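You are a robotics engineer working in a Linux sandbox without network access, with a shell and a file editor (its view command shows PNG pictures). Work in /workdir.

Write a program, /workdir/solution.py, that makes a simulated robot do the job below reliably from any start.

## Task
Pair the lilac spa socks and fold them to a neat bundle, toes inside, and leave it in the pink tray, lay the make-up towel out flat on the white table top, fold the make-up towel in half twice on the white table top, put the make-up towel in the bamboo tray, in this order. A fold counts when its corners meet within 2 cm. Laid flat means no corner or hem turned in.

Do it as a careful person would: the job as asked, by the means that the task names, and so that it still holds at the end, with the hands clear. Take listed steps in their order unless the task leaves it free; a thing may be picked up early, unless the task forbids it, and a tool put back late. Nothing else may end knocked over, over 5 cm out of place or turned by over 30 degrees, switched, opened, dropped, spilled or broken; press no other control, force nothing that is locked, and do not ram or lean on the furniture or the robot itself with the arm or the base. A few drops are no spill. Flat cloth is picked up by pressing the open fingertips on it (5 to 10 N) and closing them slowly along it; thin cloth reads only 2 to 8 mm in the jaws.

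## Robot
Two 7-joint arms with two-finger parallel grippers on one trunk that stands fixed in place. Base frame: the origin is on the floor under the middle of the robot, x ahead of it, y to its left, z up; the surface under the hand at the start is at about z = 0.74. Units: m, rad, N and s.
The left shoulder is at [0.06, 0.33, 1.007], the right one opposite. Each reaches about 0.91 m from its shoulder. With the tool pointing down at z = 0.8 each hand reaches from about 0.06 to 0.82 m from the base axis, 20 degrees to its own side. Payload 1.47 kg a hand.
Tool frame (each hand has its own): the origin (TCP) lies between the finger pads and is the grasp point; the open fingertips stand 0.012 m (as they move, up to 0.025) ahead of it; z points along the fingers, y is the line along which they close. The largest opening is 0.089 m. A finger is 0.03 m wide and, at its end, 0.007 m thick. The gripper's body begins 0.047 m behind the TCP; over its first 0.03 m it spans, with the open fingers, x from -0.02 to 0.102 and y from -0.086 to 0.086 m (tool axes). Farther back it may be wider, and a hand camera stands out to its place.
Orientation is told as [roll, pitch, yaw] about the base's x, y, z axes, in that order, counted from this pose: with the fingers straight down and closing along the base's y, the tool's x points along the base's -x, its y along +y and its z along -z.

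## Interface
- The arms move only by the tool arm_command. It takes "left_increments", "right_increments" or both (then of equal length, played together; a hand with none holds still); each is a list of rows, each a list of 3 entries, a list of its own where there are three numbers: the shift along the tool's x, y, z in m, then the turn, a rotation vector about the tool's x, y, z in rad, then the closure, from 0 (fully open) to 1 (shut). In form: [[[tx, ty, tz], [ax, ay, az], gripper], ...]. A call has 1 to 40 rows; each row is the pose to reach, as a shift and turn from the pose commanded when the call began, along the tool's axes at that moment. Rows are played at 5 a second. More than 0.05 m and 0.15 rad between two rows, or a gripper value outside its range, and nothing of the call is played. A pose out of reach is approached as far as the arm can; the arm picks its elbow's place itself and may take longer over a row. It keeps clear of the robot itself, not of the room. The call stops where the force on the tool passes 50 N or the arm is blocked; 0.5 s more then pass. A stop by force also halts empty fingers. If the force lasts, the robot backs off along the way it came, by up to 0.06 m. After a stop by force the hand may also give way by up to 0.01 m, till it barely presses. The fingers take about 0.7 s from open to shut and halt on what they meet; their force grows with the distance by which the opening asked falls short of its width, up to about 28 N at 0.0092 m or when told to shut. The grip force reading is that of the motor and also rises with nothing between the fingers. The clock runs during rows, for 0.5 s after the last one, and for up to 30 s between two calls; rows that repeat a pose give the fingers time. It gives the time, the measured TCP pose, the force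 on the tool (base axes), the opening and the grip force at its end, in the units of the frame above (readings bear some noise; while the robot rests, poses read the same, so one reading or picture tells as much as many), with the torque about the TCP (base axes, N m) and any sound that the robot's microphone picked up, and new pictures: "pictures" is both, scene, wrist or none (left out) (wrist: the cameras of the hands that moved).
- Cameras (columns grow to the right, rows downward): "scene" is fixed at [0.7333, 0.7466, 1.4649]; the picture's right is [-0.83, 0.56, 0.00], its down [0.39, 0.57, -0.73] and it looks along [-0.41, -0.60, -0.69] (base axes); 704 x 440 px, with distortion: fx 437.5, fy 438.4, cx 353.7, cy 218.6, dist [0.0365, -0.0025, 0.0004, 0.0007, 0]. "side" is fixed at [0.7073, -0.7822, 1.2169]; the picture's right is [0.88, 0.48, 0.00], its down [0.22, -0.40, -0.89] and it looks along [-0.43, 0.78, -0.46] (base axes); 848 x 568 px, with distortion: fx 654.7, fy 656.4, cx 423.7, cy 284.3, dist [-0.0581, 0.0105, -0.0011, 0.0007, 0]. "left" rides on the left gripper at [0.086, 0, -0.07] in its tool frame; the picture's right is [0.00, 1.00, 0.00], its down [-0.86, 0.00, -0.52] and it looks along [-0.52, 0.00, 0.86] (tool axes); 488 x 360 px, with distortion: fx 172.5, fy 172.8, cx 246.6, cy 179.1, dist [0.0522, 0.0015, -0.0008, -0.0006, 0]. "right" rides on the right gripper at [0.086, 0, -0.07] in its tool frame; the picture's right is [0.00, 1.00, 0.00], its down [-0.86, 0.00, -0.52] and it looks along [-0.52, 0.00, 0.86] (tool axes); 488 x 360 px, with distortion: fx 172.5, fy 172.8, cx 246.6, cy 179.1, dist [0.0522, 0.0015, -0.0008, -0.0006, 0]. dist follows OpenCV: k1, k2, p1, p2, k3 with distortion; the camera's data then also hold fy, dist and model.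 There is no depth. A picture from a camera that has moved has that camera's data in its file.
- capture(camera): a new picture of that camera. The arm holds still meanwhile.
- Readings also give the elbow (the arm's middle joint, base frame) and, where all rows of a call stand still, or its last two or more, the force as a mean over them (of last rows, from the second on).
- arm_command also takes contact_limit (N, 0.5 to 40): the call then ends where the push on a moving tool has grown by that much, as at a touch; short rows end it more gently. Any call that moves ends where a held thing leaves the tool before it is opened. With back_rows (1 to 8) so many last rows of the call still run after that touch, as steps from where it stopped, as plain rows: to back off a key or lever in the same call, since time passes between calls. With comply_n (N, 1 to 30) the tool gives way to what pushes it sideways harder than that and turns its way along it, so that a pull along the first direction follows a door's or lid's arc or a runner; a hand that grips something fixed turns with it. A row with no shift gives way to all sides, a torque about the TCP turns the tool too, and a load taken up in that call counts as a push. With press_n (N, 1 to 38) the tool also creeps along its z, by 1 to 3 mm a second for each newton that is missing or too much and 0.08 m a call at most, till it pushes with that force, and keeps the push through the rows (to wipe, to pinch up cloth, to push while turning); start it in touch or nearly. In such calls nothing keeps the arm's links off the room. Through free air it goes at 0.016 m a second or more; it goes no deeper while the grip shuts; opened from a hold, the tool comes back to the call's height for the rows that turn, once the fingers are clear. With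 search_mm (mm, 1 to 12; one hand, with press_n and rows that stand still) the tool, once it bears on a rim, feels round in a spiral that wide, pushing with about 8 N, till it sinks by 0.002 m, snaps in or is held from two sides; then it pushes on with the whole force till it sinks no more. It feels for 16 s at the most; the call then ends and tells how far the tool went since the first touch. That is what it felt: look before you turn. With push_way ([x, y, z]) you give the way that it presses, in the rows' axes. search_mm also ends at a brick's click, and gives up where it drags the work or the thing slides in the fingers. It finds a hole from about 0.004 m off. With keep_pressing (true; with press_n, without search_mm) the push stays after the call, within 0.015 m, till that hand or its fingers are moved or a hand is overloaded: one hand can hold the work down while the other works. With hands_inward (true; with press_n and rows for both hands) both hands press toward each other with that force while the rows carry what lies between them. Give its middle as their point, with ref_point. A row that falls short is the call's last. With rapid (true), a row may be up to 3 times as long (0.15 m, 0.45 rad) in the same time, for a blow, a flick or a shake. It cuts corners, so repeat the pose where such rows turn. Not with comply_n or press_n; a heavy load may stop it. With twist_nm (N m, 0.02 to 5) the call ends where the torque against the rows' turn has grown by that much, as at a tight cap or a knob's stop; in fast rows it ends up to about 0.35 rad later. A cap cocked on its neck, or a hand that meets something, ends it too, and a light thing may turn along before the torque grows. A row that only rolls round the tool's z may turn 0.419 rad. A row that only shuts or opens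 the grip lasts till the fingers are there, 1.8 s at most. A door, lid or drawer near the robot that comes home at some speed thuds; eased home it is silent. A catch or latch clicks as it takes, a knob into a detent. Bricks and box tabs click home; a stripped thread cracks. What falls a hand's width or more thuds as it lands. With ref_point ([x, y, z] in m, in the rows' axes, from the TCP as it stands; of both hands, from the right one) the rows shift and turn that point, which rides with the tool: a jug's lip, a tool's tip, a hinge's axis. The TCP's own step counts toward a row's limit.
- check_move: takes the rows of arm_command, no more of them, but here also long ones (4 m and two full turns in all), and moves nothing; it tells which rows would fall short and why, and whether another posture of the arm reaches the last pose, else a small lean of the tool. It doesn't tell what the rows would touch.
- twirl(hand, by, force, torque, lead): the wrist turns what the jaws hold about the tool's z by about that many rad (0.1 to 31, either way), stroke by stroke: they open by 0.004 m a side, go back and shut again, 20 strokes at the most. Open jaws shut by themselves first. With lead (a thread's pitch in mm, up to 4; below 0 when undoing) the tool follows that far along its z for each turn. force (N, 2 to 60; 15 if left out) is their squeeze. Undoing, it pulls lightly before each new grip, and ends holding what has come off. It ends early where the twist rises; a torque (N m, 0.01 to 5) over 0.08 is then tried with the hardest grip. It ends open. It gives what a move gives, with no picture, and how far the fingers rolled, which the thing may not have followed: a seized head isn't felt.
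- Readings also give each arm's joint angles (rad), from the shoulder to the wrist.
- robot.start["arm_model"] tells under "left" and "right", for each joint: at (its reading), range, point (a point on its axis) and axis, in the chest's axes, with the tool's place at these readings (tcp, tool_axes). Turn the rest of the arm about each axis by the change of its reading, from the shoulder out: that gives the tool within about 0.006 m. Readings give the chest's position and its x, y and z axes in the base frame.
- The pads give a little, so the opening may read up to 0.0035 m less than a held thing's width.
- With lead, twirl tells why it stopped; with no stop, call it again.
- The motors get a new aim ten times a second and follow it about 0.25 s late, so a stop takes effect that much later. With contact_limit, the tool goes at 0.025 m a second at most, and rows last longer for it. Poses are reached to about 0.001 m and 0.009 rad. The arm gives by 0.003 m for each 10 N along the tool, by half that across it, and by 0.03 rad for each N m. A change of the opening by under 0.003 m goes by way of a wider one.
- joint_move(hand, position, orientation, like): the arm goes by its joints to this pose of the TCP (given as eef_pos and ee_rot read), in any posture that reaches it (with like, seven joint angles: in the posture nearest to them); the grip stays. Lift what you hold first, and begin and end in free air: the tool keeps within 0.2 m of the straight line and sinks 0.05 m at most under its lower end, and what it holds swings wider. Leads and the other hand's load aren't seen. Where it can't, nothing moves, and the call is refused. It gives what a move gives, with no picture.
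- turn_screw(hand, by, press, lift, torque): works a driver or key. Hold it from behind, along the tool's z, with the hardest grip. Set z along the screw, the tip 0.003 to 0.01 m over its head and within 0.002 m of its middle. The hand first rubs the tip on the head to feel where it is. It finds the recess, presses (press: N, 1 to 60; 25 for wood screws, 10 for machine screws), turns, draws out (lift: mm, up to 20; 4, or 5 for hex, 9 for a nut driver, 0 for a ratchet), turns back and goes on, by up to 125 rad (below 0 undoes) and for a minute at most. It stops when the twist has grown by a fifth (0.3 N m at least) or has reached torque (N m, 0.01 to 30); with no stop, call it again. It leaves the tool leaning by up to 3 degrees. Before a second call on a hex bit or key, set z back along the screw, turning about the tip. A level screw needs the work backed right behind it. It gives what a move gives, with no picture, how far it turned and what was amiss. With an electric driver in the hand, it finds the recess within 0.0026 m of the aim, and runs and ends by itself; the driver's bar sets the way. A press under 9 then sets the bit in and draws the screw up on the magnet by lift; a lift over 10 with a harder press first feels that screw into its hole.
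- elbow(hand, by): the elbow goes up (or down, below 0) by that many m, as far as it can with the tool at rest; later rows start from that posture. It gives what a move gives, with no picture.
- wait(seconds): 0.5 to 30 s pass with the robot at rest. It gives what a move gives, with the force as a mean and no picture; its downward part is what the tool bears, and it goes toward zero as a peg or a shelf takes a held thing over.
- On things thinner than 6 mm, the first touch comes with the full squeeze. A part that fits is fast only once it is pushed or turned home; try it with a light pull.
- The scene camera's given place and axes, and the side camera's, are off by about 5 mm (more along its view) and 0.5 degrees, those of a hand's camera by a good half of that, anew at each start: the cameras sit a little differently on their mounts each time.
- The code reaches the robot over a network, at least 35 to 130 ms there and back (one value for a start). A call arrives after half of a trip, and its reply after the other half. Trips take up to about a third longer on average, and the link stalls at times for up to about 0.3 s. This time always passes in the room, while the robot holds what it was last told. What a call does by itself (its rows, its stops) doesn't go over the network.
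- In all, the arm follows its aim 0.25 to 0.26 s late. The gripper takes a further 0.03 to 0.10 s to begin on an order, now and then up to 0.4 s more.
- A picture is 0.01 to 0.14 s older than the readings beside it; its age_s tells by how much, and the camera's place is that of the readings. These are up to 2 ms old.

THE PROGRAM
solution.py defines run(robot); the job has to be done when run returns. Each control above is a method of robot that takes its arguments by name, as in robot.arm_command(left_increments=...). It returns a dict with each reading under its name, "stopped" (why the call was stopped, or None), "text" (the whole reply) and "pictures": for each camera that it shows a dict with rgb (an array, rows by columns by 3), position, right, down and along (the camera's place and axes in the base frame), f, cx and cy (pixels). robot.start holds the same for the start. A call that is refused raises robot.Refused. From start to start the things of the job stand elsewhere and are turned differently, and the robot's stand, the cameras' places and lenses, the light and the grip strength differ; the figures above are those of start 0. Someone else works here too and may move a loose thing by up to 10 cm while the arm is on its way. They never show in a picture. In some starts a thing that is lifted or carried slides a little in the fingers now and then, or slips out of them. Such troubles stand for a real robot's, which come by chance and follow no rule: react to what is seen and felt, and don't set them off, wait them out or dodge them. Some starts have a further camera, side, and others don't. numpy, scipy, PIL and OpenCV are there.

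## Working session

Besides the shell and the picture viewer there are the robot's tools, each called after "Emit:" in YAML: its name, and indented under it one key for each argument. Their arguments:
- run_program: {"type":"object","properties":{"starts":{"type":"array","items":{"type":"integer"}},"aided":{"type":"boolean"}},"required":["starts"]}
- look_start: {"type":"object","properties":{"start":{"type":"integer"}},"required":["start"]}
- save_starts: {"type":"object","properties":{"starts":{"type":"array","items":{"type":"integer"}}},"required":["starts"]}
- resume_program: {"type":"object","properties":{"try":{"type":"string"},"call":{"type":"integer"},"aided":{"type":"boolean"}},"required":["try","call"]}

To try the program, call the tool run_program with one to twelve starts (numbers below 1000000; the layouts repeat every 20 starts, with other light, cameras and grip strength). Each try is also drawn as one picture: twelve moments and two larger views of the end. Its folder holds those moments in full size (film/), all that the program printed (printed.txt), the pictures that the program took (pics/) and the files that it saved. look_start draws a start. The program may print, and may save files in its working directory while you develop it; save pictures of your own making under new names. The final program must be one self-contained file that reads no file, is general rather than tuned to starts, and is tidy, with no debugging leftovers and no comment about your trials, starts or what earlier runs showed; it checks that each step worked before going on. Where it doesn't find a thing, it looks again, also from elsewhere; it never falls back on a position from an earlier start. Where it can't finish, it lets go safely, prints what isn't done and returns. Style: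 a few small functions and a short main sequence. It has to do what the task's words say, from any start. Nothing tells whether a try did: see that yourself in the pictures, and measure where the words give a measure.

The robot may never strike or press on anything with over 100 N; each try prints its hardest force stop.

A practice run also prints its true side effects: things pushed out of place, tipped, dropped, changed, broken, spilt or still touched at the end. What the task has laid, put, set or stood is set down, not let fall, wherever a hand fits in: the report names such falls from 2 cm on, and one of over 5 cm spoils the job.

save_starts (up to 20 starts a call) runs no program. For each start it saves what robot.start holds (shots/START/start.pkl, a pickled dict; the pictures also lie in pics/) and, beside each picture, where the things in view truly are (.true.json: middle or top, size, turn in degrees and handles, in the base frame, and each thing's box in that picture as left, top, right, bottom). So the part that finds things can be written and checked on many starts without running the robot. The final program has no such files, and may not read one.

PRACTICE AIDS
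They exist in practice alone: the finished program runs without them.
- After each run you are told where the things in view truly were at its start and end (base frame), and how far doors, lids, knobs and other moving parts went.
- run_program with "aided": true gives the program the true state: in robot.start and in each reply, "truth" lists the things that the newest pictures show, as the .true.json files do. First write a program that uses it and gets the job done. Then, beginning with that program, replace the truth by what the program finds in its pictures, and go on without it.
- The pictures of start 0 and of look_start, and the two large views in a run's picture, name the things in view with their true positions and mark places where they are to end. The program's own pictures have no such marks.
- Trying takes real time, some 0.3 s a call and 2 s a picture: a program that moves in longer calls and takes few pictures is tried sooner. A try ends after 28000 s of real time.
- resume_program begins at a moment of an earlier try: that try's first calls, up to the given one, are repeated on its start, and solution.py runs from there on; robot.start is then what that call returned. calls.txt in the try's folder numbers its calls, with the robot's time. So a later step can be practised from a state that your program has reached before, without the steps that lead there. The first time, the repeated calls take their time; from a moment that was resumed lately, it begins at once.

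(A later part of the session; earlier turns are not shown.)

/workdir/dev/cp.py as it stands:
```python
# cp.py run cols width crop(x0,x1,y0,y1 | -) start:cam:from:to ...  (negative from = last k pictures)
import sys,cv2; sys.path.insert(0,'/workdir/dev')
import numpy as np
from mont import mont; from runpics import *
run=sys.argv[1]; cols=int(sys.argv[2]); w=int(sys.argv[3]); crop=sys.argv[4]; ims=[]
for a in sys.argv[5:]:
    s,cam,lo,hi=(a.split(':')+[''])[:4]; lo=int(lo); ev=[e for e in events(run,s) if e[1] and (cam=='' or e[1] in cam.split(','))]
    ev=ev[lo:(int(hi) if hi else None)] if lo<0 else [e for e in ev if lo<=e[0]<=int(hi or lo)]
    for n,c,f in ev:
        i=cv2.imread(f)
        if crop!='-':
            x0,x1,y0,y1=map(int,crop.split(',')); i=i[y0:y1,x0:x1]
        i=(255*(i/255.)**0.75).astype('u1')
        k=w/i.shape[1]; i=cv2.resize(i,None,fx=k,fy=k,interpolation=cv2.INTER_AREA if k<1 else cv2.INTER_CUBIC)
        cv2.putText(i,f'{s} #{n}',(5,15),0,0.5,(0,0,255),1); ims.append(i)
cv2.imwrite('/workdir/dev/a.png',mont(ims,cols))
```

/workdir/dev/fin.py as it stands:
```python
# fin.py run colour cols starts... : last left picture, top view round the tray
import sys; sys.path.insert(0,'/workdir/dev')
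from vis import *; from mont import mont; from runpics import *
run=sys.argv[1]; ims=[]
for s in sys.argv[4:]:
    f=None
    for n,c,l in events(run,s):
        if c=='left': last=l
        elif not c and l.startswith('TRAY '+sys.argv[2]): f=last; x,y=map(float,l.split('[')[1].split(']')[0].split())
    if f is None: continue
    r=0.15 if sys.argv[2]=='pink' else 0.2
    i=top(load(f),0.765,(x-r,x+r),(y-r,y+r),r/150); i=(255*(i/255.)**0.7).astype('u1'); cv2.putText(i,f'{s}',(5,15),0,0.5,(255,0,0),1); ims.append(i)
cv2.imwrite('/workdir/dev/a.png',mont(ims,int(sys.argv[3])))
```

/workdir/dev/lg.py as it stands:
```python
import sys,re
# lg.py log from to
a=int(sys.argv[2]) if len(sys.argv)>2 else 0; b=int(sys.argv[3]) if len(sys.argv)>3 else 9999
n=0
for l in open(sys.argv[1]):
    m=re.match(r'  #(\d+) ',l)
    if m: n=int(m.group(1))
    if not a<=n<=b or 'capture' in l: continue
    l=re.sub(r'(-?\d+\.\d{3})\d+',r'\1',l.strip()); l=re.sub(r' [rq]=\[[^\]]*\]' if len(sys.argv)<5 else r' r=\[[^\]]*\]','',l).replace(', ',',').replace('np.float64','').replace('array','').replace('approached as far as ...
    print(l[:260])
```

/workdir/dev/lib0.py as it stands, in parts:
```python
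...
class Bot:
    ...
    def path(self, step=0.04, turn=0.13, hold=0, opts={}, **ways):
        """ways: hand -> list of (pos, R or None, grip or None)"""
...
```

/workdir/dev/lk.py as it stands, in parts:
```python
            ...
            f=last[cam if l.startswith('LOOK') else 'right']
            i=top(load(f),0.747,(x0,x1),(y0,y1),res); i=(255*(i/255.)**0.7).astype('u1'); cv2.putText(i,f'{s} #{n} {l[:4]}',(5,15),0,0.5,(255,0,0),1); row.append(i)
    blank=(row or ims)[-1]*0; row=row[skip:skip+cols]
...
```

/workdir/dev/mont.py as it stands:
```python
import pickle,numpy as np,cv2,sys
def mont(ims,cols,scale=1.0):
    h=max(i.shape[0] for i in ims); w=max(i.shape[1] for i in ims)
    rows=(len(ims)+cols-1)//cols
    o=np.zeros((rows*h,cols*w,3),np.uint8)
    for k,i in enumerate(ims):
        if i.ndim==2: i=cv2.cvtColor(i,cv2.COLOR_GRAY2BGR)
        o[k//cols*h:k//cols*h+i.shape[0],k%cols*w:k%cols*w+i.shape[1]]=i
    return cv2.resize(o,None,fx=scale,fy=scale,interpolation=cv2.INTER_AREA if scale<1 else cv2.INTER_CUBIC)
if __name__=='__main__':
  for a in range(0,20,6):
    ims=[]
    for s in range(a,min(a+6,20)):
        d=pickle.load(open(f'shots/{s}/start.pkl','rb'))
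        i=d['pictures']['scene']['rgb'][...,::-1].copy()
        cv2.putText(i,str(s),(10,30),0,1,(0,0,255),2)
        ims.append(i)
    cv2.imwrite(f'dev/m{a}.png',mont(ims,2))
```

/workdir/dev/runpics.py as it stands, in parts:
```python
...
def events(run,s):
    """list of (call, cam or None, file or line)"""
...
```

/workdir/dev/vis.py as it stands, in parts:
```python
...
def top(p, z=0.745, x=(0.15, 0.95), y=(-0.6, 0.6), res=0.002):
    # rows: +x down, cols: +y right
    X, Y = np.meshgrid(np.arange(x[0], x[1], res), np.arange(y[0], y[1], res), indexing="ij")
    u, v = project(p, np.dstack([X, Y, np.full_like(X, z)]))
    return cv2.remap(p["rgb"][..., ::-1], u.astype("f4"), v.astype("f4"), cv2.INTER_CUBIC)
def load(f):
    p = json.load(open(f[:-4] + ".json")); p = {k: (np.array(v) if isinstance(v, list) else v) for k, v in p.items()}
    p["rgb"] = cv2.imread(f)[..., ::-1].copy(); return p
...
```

View /workdir/dev/a.png

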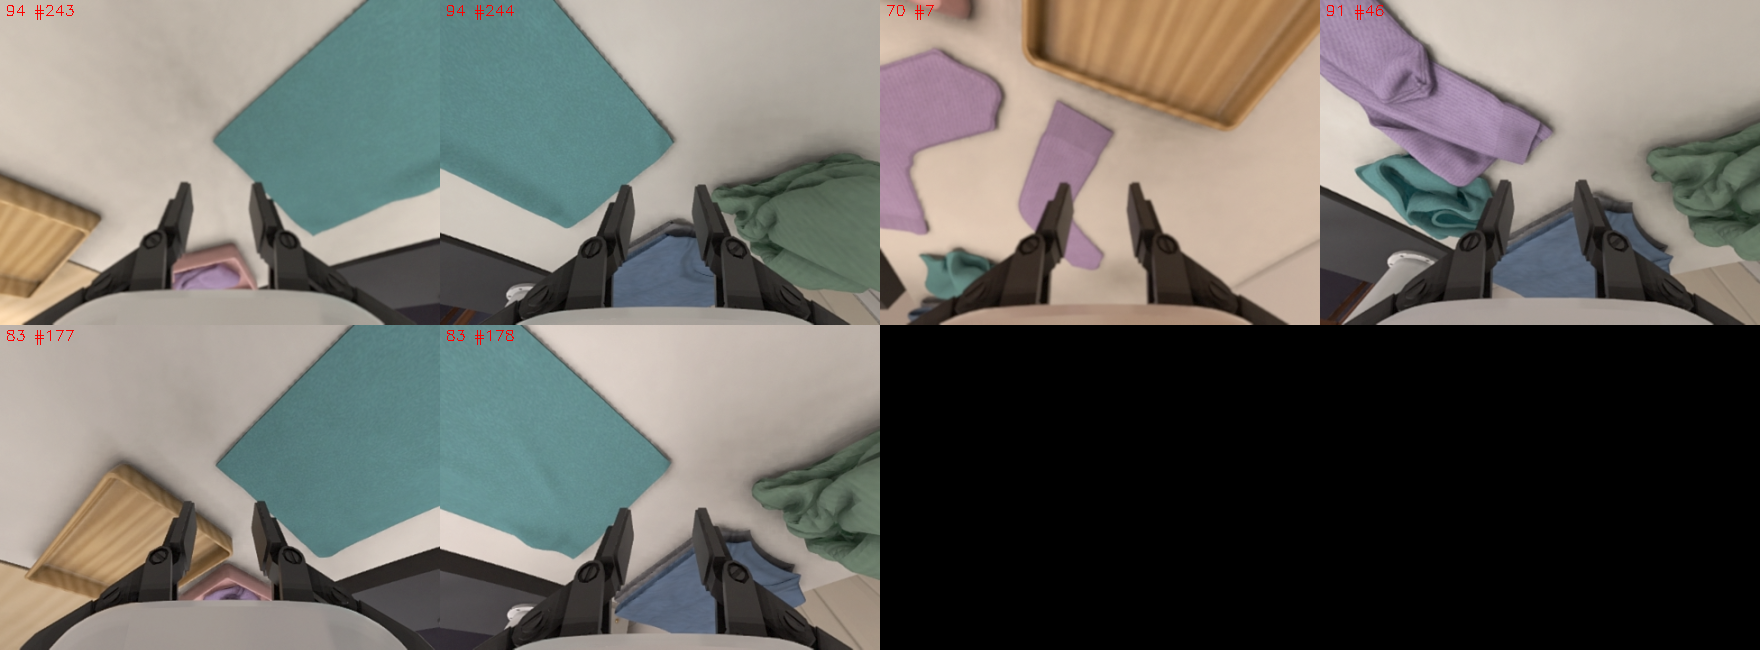

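```bash
cd /workdir; python - <<'E'
import sys; sys.path.insert(0,'dev')
from vis import *; from mont import mont; from runpics import *
ims=[]
for s,n in ((83,175),(83,217),(77,187),(94,241),(79,231),(79,195)):
    f=[e[2] for e in events('011',str(s)) if e[1]=='right' and e[0]<=n][-1]
    i=top(load(f),0.743,(0.32,0.70),(-0.36,0.24),0.001); i=(255*(i/255.)**0.7).astype('u1'); cv2.putText(i,f'{s} #{n}',(5,15),0,0.5,(255,0,0),1); ims.append(i)
cv2.imwrite('dev/a.png',mont(ims,3))
E
python dev/lg.py runs/011_start83/log.txt 155 175
```

```text
LOOK 155 0 0.109 0.429 0.3 0.85 [(81,4),(79,9),(36,27),(92,4)]
ROOM [ 0.502 -0.092]
PAIR 3.049
#156 [264.6|5] arm 8  L p=[0.437,0.099,0.873] F=[-0.5,-0.3,-0.3] w=0.045 g=0.0 R p=[0.385,-0.308,0.874] F=[0.3,-0.1,0.3] w=0.046 g=0.1
UNMOVED left 0 0.000
UNMOVED right 0 0.004
#159 [266.9|4] arm 5  L p=[0.436,0.096,0.770] F=[-0.8,0.0,-0.3] w=0.045 g=0.1 R p=[0.381,-0.312,0.770] F=[-0.2,0.1,0.7] w=0.046 g=0.2
#160 [268.3|8] arm 4 {'press_n': 6} L p=[0.437,0.094,0.766] F=[-0.7,-0.4,5.4] w=0.046 g=1.1 R p=[0.382,-0.312,0.768] F=[-0.2,0.8,4.2] w=0.046 g=0.7
THICK 0.003 0.001 [0. 0.]
THICK 0.005 0.001 [-0.  0.]
#161 [270.7|13] arm 9 {'press_n': 6} L p=[0.438,0.074,0.768] F=[0.1,1.5,4.6] w=0.004 g=28.2 R p=[0.396,-0.295,0.769] F=[0.5,-0.9,5.5] w=0.004 g=27.2
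#162 [271.7|5] arm 2  L p=[0.436,0.074,0.776] F=[-0.2,-0.5,-0.8] w=0.004 g=27.7 R p=[0.396,-0.295,0.778] F=[-0.9,-0.4,0.9] w=0.003 g=27.7
#166 [275.8|19] arm 12  L p=[0.501,0.075,1.145] F=[0.5,0.1,-0.4] w=0.004 g=27.5 R p=[0.498,-0.261,1.144] F=[-0.2,0.4,-0.4] w=0.003 g=27.6
#167 [278.3|10] arm 11 {'contact_limit': 1.8} L p=[0.501,0.113,1.145] F=[0.1,-1.7,0.4] w=0.004 g=28.3 R p=[0.498,-0.297,1.144] F=[-0.2,0.7,0.1] w=0.003 g=28.4 stopped in row 8 (right hand): the force on the tool changed by as much as was asked; the commanded p
SPAN 0.411
#168 [280.7|10] arm 9  L p=[0.721,0.108,1.086] F=[-0.6,-0.3,0.4] w=0.004 g=27.8 R p=[0.720,-0.289,1.088] F=[-1.1,1.3,0.3] w=0.003 g=27.5
#169 [285.1|20] arm 19  L p=[0.374,0.106,0.775] F=[0.2,-0.9,0.5] w=0.004 g=28.4 R p=[0.378,-0.293,0.776] F=[0.1,-0.2,2.3] w=0.003 g=27.9
#171 [287.6|5] arm 9  L p=[0.349,0.131,0.895] F=[-0.7,0.5,0.1] w=0.030 g=0.1 R p=[0.354,-0.317,0.896] F=[0.3,0.8,-0.2] w=0.030 g=0.1
#172 [289.8|2] arm 8  L p=[0.423,0.138,1.180] F=[-0.1,-1.1,-0.8] w=0.089 g=0.1 R p=[0.422,-0.200,1.176] F=[0.0,-0.8,-0.9] w=0.088 g=0.1
#173 [290.6|1] arm 1  L p=[0.422,0.140,1.178] F=[0.0,-0.3,-0.2] w=0.089 g=0.0 R p=[0.422,-0.200,1.179] F=[-0.3,0.2,-0.4] w=0.088 g=0.1
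FLAT? [0.263 0.283 0.432 0.453]
LOOK 175 0 0.127 0.456 0.294 0.95 [(86,5),(90,5),(90,3),(96,3)]
ROOM [ 0.502 -0.092]
PAIR 1.848
```

View /workdir/dev/a.png

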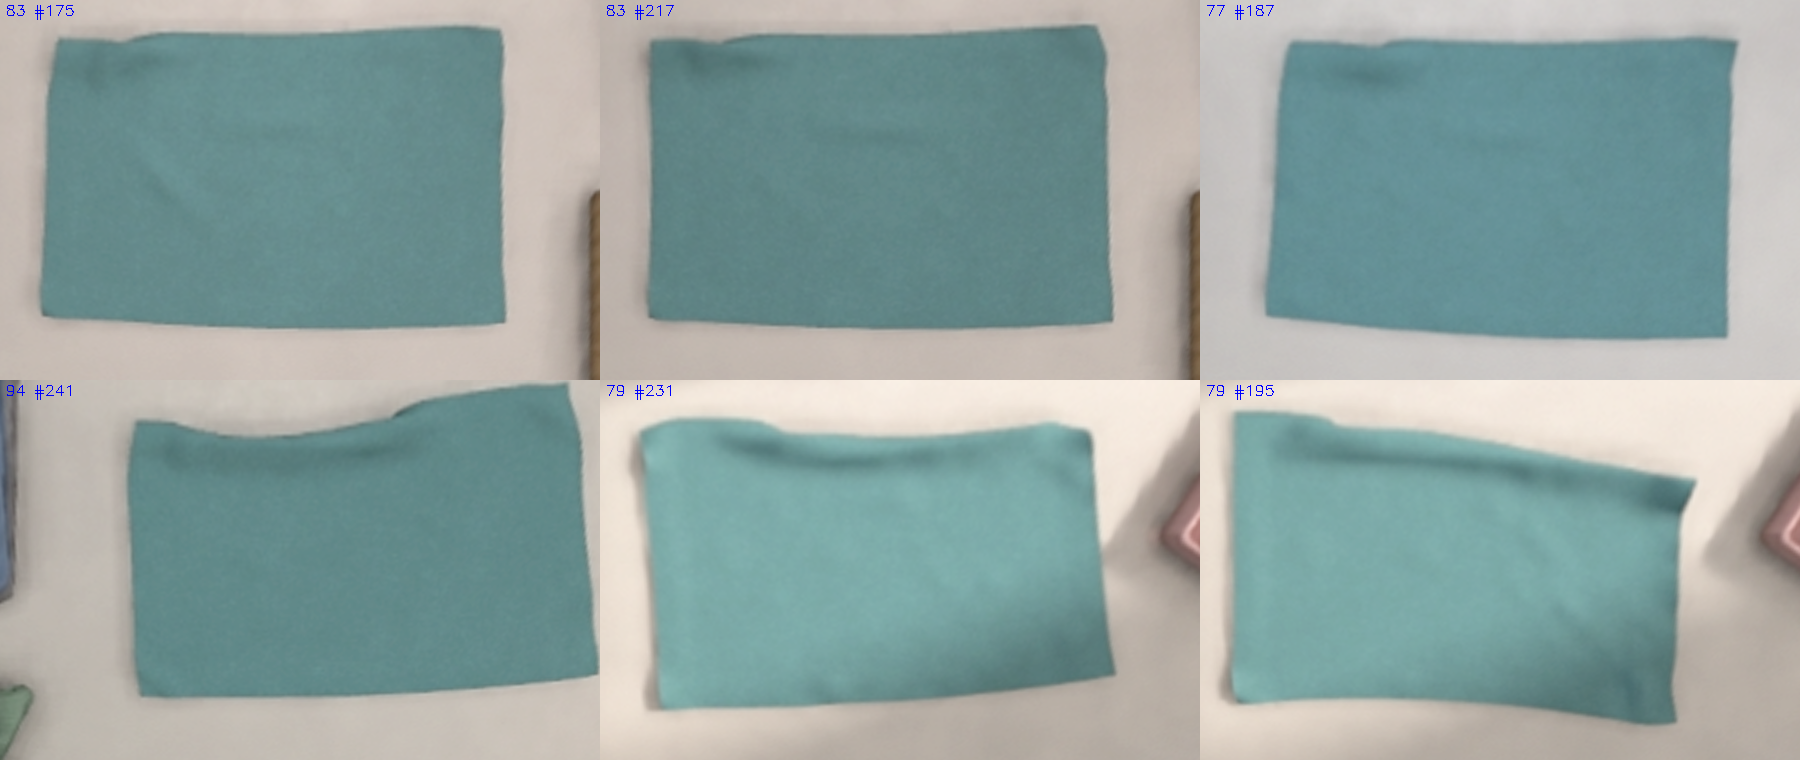

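```bash
cd /workdir; grep -E '#(238|239|261|262|280|281) capture' runs/011_start83/log.txt | cut -c1-900 | head -3; python dev/lg.py runs/011_start83/log.txt 240 310 | cut -c1-200; python - <<'E'
import sys; sys.path.insert(0,'dev')
from vis import *; from mont import mont; from runpics import *
ims=[]
for s,n in ((83,239),(83,262),(83,281),(77,187),(77,211),(77,230)):
    f=[e[2] for e in events('011',str(s)) if e[1]=='right' and e[0]<=n][-1]
    i=top(load(f),0.745,(0.32,0.70),(-0.36,0.24),0.001); i=(255*(i/255.)**0.7).astype('u1'); cv2.putText(i,f'{s} #{n}',(5,15),0,0.5,(255,0,0),1); ims.append(i)
cv2.imwrite('dev/a.png',mont(ims,3))
E
```

```text
  #238 capture left pic 82 ('lila', [0.348, 0.37, 0.761], [[0.296, 0.434, 0.753], [0.305, 0.318, 0.751], [0.386, 0.299, 0.754], [0.378, 0.461, 0.757]], 0.794, None) ('lila', [0.352, 0.37, 0.76], [[0.306, 0.427, 0.751], [0.31, 0.323, 0.751], [0.39, 0.307, 0.751], [0.386, 0.455, 0.754]], 0.786, None) ('make', [0.495, -0.084, 0.743], [[0.345, 0.13, 0.743], [0.365, -0.306, 0.759], [0.633, -0.31, 0.743], [0.637, 0.147, 0.743]], 0.759, None)
  #239 capture right pic 83 ('lila', [0.348, 0.37, 0.761], [[0.296, 0.434, 0.753], [0.305, 0.318, 0.751], [0.386, 0.299, 0.754], [0.378, 0.461, 0.757]], 0.794, None) ('lila', [0.352, 0.37, 0.76], [[0.306, 0.427, 0.751], [0.31, 0.323, 0.751], [0.39, 0.307, 0.751], [0.386, 0.455, 0.754]], 0.786, None) ('make', [0.495, -0.084, 0.743], [[0.345, 0.13, 0.743], [0.365, -0.306, 0.759], [0.633, -0.31, 0.743], [0.637, 0.147, 0.743]], 0.759, None)
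  #261 capture left pic 95 ('lila', [0.348, 0.37, 0.761], [[0.296, 0.434, 0.753], [0.305, 0.318, 0.751], [0.386, 0.299, 0.754], [0.378, 0.461, 0.757]], 0.794, None) ('lila', [0.352, 0.37, 0.76], [[0.306, 0.427, 0.751], [0.31, 0.323, 0.751], [0.39, 0.307, 0.751], [0.386, 0.455, 0.754]], 0.786, None) ('make', [0.586, -0.081, 0.746], [[0.511, 0.147, 0.745], [0.521, -0.311, 0.756], [0.662, -0.305, 0.743], [0.659, 0.144, 0.744]], 0.761, None)
#240 [403.5|4] arm 14  L p=[0.365,0.108,0.875] F=[-0.6,-0.5,-0.6] w=0.045 g=0.2 R p=[0.376,-0.29,0.872] F=[-0.7,0.2,-0.5] w=0.045 g=0.0
UNMOVED left 0 0.002
UNMOVED right 0 0.002
#243 [405.8|3] arm 5  L p=[0.364,0.110,0.767] F=[0.0,-0.2,2.0] w=0.045 g=0.2 R p=[0.375,-0.289,0.772] F=[-1.0,0.7,-0.9] w=0.045 g=0.1
#244 [407.2|4] arm 4 {'press_n': 6} L p=[0.365,0.109,0.766] F=[0.9,1.7,4.3] w=0.045 g=0.8 R p=[0.377,-0.289,0.765] F=[-1.4,-0.9,3.9] w=0.046 g=1.1
THICK 0.003 0.001 [-0.  0.]
THICK 0.003 0.001 [0. 0.]
#245 [409.7|9] arm 9 {'press_n': 6} L p=[0.386,0.110,0.767] F=[-1.9,-0.2,6.0] w=0.005 g=18.5 R p=[0.397,-0.289,0.767] F=[-2.3,0.9,6.2] w=0.012 g=26.0
#246 [410.7|4] arm 2  L p=[0.386,0.111,0.777] F=[0.4,-0.1,-0.4] w=0.005 g=18.1 R p=[0.398,-0.289,0.777] F=[0.0,0.3,0.6] w=0.012 g=26.4
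#250 [413.9|11] arm 11  L p=[0.569,0.119,0.832] F=[0.1,-2.3,-0.6] w=0.004 g=17.6 R p=[0.570,-0.290,0.825] F=[0.5,2.5,-0.7] w=0.012 g=26.3
#254 [415.7|6] arm 4  L p=[0.615,0.124,0.773] F=[-0.2,-3.3,0.3] w=0.004 g=17.2 R p=[0.610,-0.288,0.773] F=[-0.2,4.1,-0.3] w=0.012 g=25.6
#258 [419.4|11] arm 9  L p=[0.652,0.128,0.893] F=[0.7,-0.6,-0.4] w=0.030 g=0.0 R p=[0.647,-0.289,0.896] F=[-0.2,0.2,-0.1] w=0.038 g=0.1
#259 [424.1|6] arm 17  L p=[0.422,0.140,1.179] F=[0.0,-0.7,0.3] w=0.088 g=0.2 R p=[0.424,-0.199,1.179] F=[0.2,0.1,0.3] w=0.088 g=0.1
#260 [425.7|2] arm 1  L p=[0.422,0.139,1.179] F=[-0.1,-0.6,0.3] w=0.088 g=0.1 R p=[0.423,-0.200,1.178] F=[-0.4,-0.1,-0.6] w=0.088 g=0.1
LOOK 262 1 0.067 0.457 0.156 0.94 [(93,2),(84,9),(88,3),(90,2)]
#263 [429.5|4] arm 9  L p=[0.378,0.390,1.166] F=[1.2,0.2,-0.2] w=0.088 g=0.0 R p=[0.593,-0.297,0.875] F=[-0.4,0.4,-0.5] w=0.051 g=0.1
UNMOVED right 0 0.003
#265 [431.4|3] arm 5  R p=[0.590,-0.299,0.773] F=[-0.8,-0.8,0.1] w=0.051 g=0.1
#266 [432.9|5] arm 4 {'press_n': 6} R p=[0.591,-0.299,0.767] F=[-2.2,0.6,5.4] w=0.052 g=1.3
THICK 0.006 0.004 [-0. -0.]
#267 [435.2|14] arm 9 {'press_n': 6} R p=[0.592,-0.277,0.770] F=[-0.6,-2.3,5.6] w=0.007 g=5.0
#268 [437.0|11] arm 2  R p=[0.590,-0.276,0.778] F=[-0.7,-0.2,0.6] w=0.006 g=3.9
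#271 [441.6|25] arm 18  R p=[0.588,0.037,0.882] F=[-0.3,0.7,0.1] w=0.004 g=27.9
#274 [443.8|13] arm 7  R p=[0.580,0.112,0.782] F=[0.5,-1.6,6.1] w=0.004 g=28.1
#277 [447.6|12] arm 9  R p=[0.575,0.153,0.896] F=[-0.6,0.3,-0.9] w=0.030 g=0.1
#278 [451.5|4] arm 12  L p=[0.422,0.141,1.179] F=[-0.2,0.1,-0.7] w=0.088 g=0.0 R p=[0.424,-0.202,1.176] F=[-0.3,-0.5,-0.2] w=0.088 g=0.1
#279 [452.3|1] arm 1  L p=[0.423,0.140,1.179] F=[-0.2,0.8,-0.6] w=0.088 g=0.1 R p=[0.422,-0.199,1.179] F=[0.2,0.4,0.3] w=0.088 g=0.0
LOOK 281 2 0.032 0.227 0.148 0.98 [(94,2),(82,7),(90,3),(87,3)]
#282 [456.9|4] arm 13  L p=[0.476,0.359,1.164] F=[0.3,-0.4,-0.3] w=0.088 g=0.1 R p=[0.378,-0.389,1.167] F=[0.9,-0.5,-1.2] w=0.088 g=0.1
TRAY wood 1.23 [0.616 0.368] 90
#284 [461.2|4] arm 13  L p=[0.588,0.130,0.876] F=[0.0,-0.2,0.5] w=0.056 g=0.1 R p=[0.380,-0.389,1.165] F=[0.3,-0.3,-0.5] w=0.088 g=0.1
UNMOVED left 0 0.003
#286 [463.2|5] arm 5  L p=[0.590,0.128,0.775] F=[-1.4,-0.7,4.1] w=0.057 g=1.6
#287 [464.6|7] arm 4 {'press_n': 6} L p=[0.589,0.128,0.774] F=[-1.3,-0.3,4.7] w=0.057 g=1.4
THICK 0.015 0.008 [ 0. -0.]
#288 [467.0|15] arm 9 {'press_n': 6} L p=[0.590,0.109,0.779] F=[-0.6,2.2,6.8] w=0.010 g=26.5
#289 [468.0|7] arm 2  L p=[0.588,0.107,0.788] F=[-0.3,-0.4,1.0] w=0.009 g=22.4
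#292 [473.0|25] arm 21  L p=[0.614,0.366,1.017] F=[-0.4,0.7,-1.2] w=0.009 g=21.3
TRAY wood 0.73 [0.624 0.372] 90
#295 [476.6|14] arm 9  L p=[0.618,0.308,0.934] F=[-0.1,-0.6,-0.1] w=0.008 g=20.7
#298 [479.8|16] arm 12  L p=[0.617,0.441,0.786] F=[0.0,-0.9,3.5] w=0.009 g=22.1
#301 [483.6|13] arm 9  L p=[0.615,0.467,0.906] F=[0.3,1.3,-1.1] w=0.034 g=0.0
#302 [487.2|4] arm 15  L p=[0.475,0.359,1.164] F=[-1.3,-0.5,0.1] w=0.088 g=0.0 R p=[0.380,-0.39,1.164] F=[-0.2,-0.5,0.3] w=0.088 g=0.1
TRAY wood 0.72 [0.62  0.368] 90
```

View /workdir/dev/a.png

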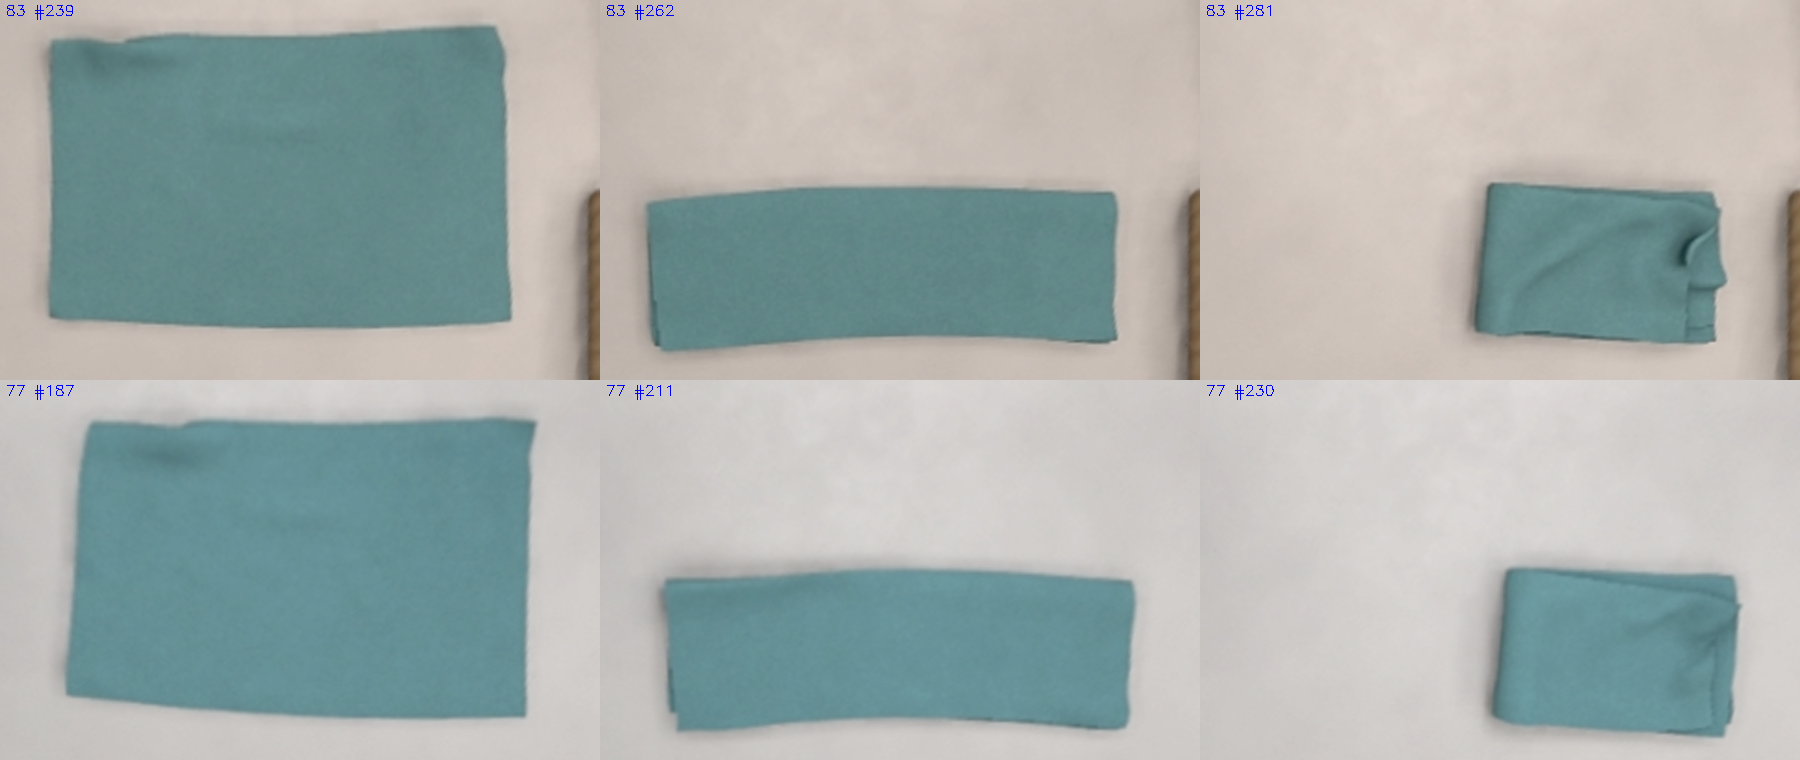

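```bash
cd /workdir; python dev/cp.py 011 5 380 - 83:side,scene,left,right:269:276 83:side,scene,left:290:304 77:side,scene,left:240:256
```

```text
(no output)
```

View /workdir/dev/a.png

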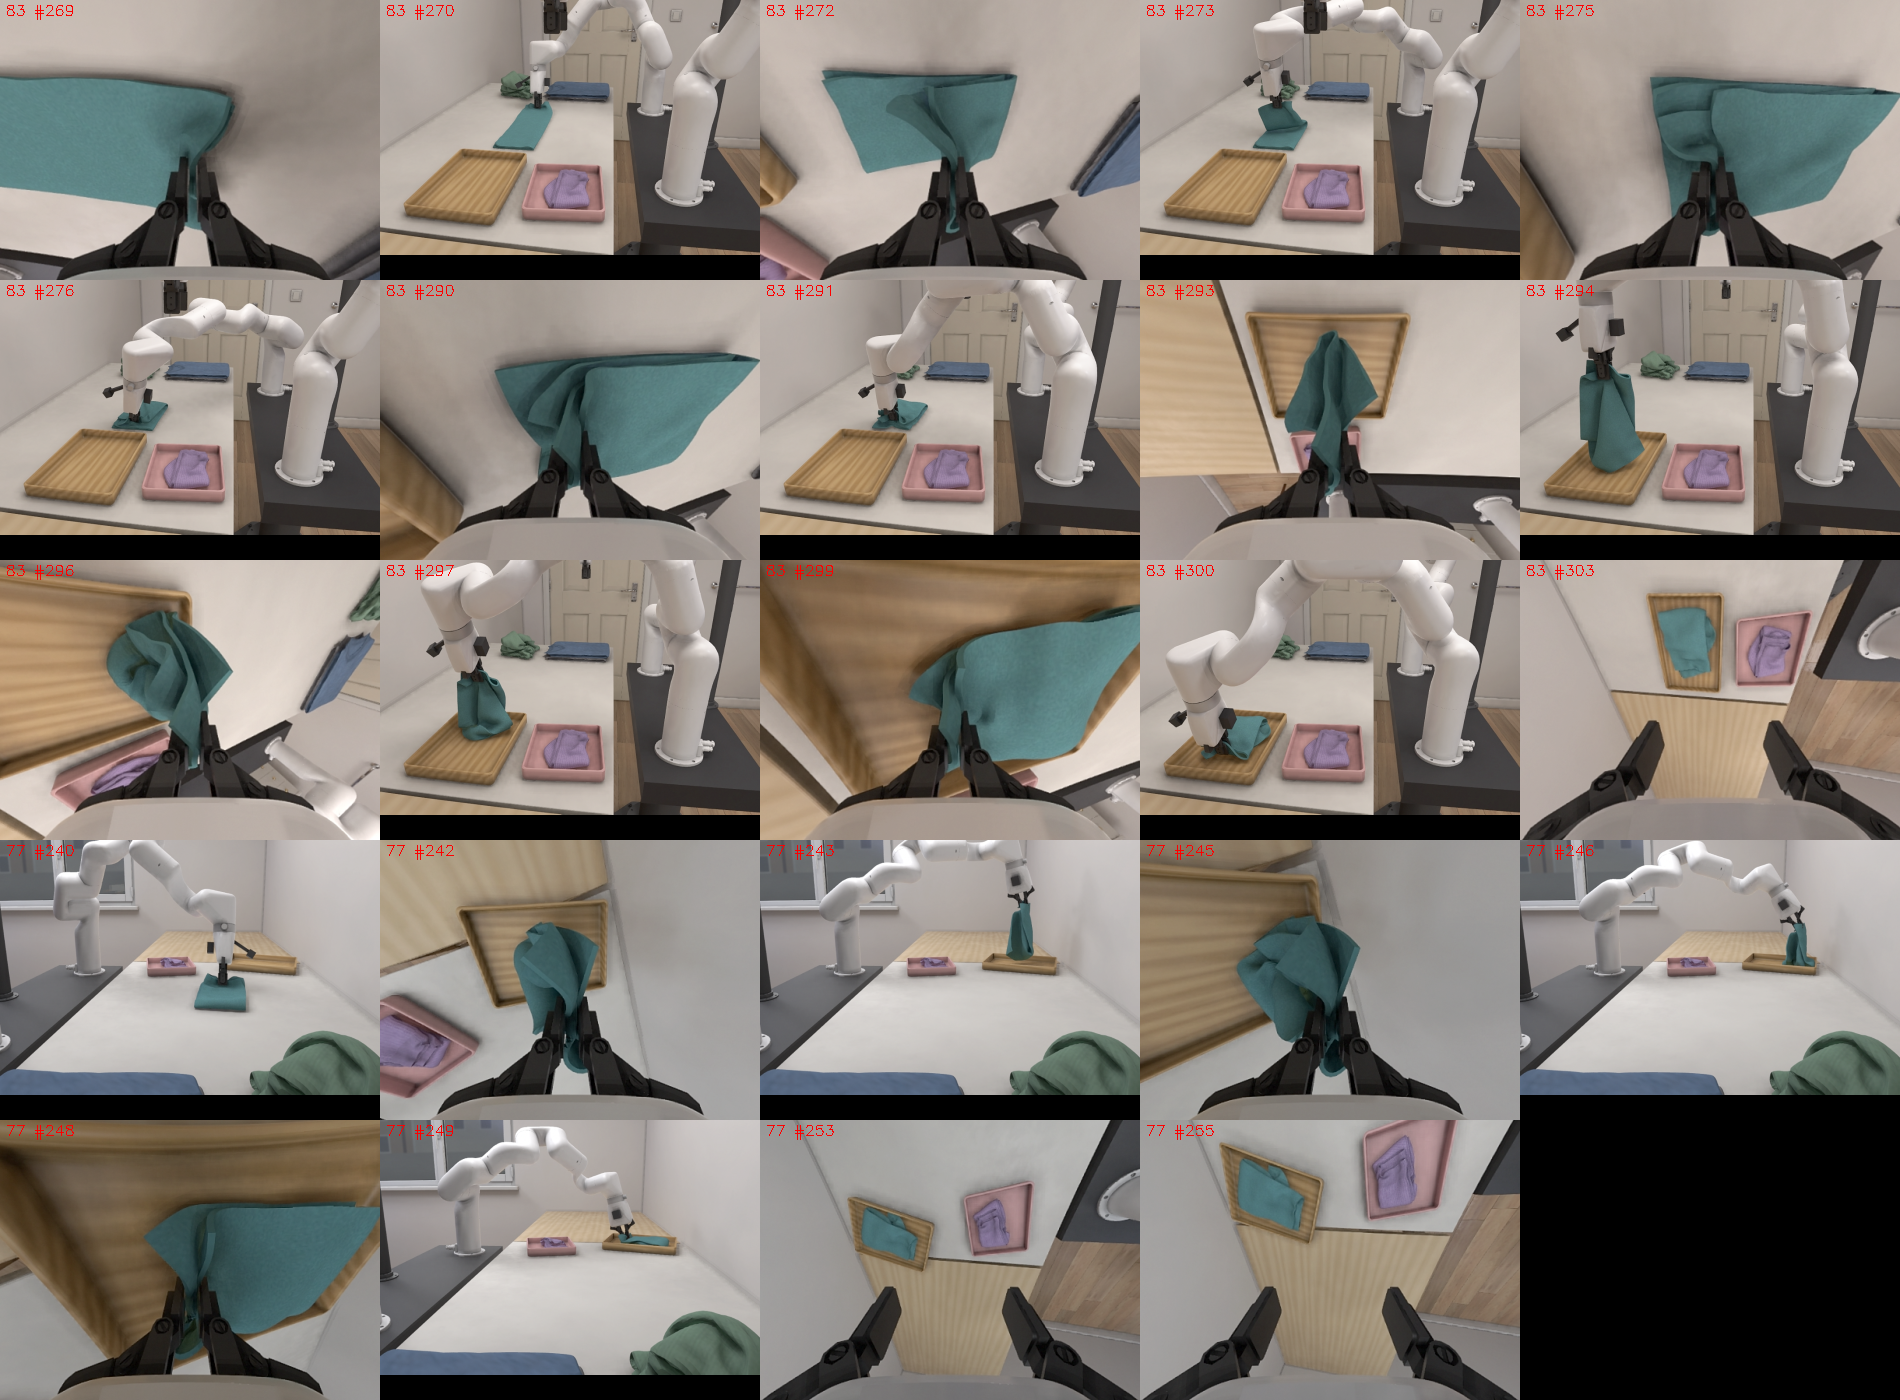

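```bash
cd /workdir; python dev/fin.py 011 pink 5 60 62 77 79 83 84 86 94; cp dev/a.png dev/b.png; python dev/fin.py 011 wood 5 83 77; python - <<'E'
import cv2,numpy as np
a=cv2.imread('/workdir/dev/a.png');b=cv2.imread('/workdir/dev/b.png')
W=max(a.shape[1],b.shape[1]); p=lambda i: np.pad(i,((0,0),(0,W-i.shape[1]),(0,0)))
cv2.imwrite('/workdir/dev/a.png',np.vstack([p(b),p(a)]))
E
for s in 60 62 77 79 83 84 86 94; do echo $s $(grep -A12 -m1 'TRAY pink' runs/011_start$s/log.txt | grep -E "THICK" ) $(grep -A14 -m1 'TRAY pink' runs/011_start$s/log.txt | grep -o ' w=[0-9.]*' | tail -3); done
```

```text
60 THICK 0.0121 0.022 [-0. -0.] w=0.0132 w=0.0128 w=0.0128
62 THICK 0.0116 0.022 [-0. -0.] w=0.0091 w=0.0091 w=0.0091
77 THICK 0.0114 0.022 [-0. 0.] w=0.0126 w=0.0122 w=0.0117
79 THICK 0.0115 0.022 [-0. 0.] w=0.0105 w=0.0105 w=0.01
83 THICK 0.0104 0.022 [0. 0.] w=0.0125 w=0.0125 w=0.012
84 THICK 0.0117 0.022 [-0. -0.] w=0.0119 w=0.0117 w=0.0117
86 THICK 0.0106 0.022 [-0. 0.] w=0.0125 w=0.012 w=0.012
94 THICK 0.0105 0.022 [-0. -0.] w=0.0152 w=0.0149 w=0.0145
```

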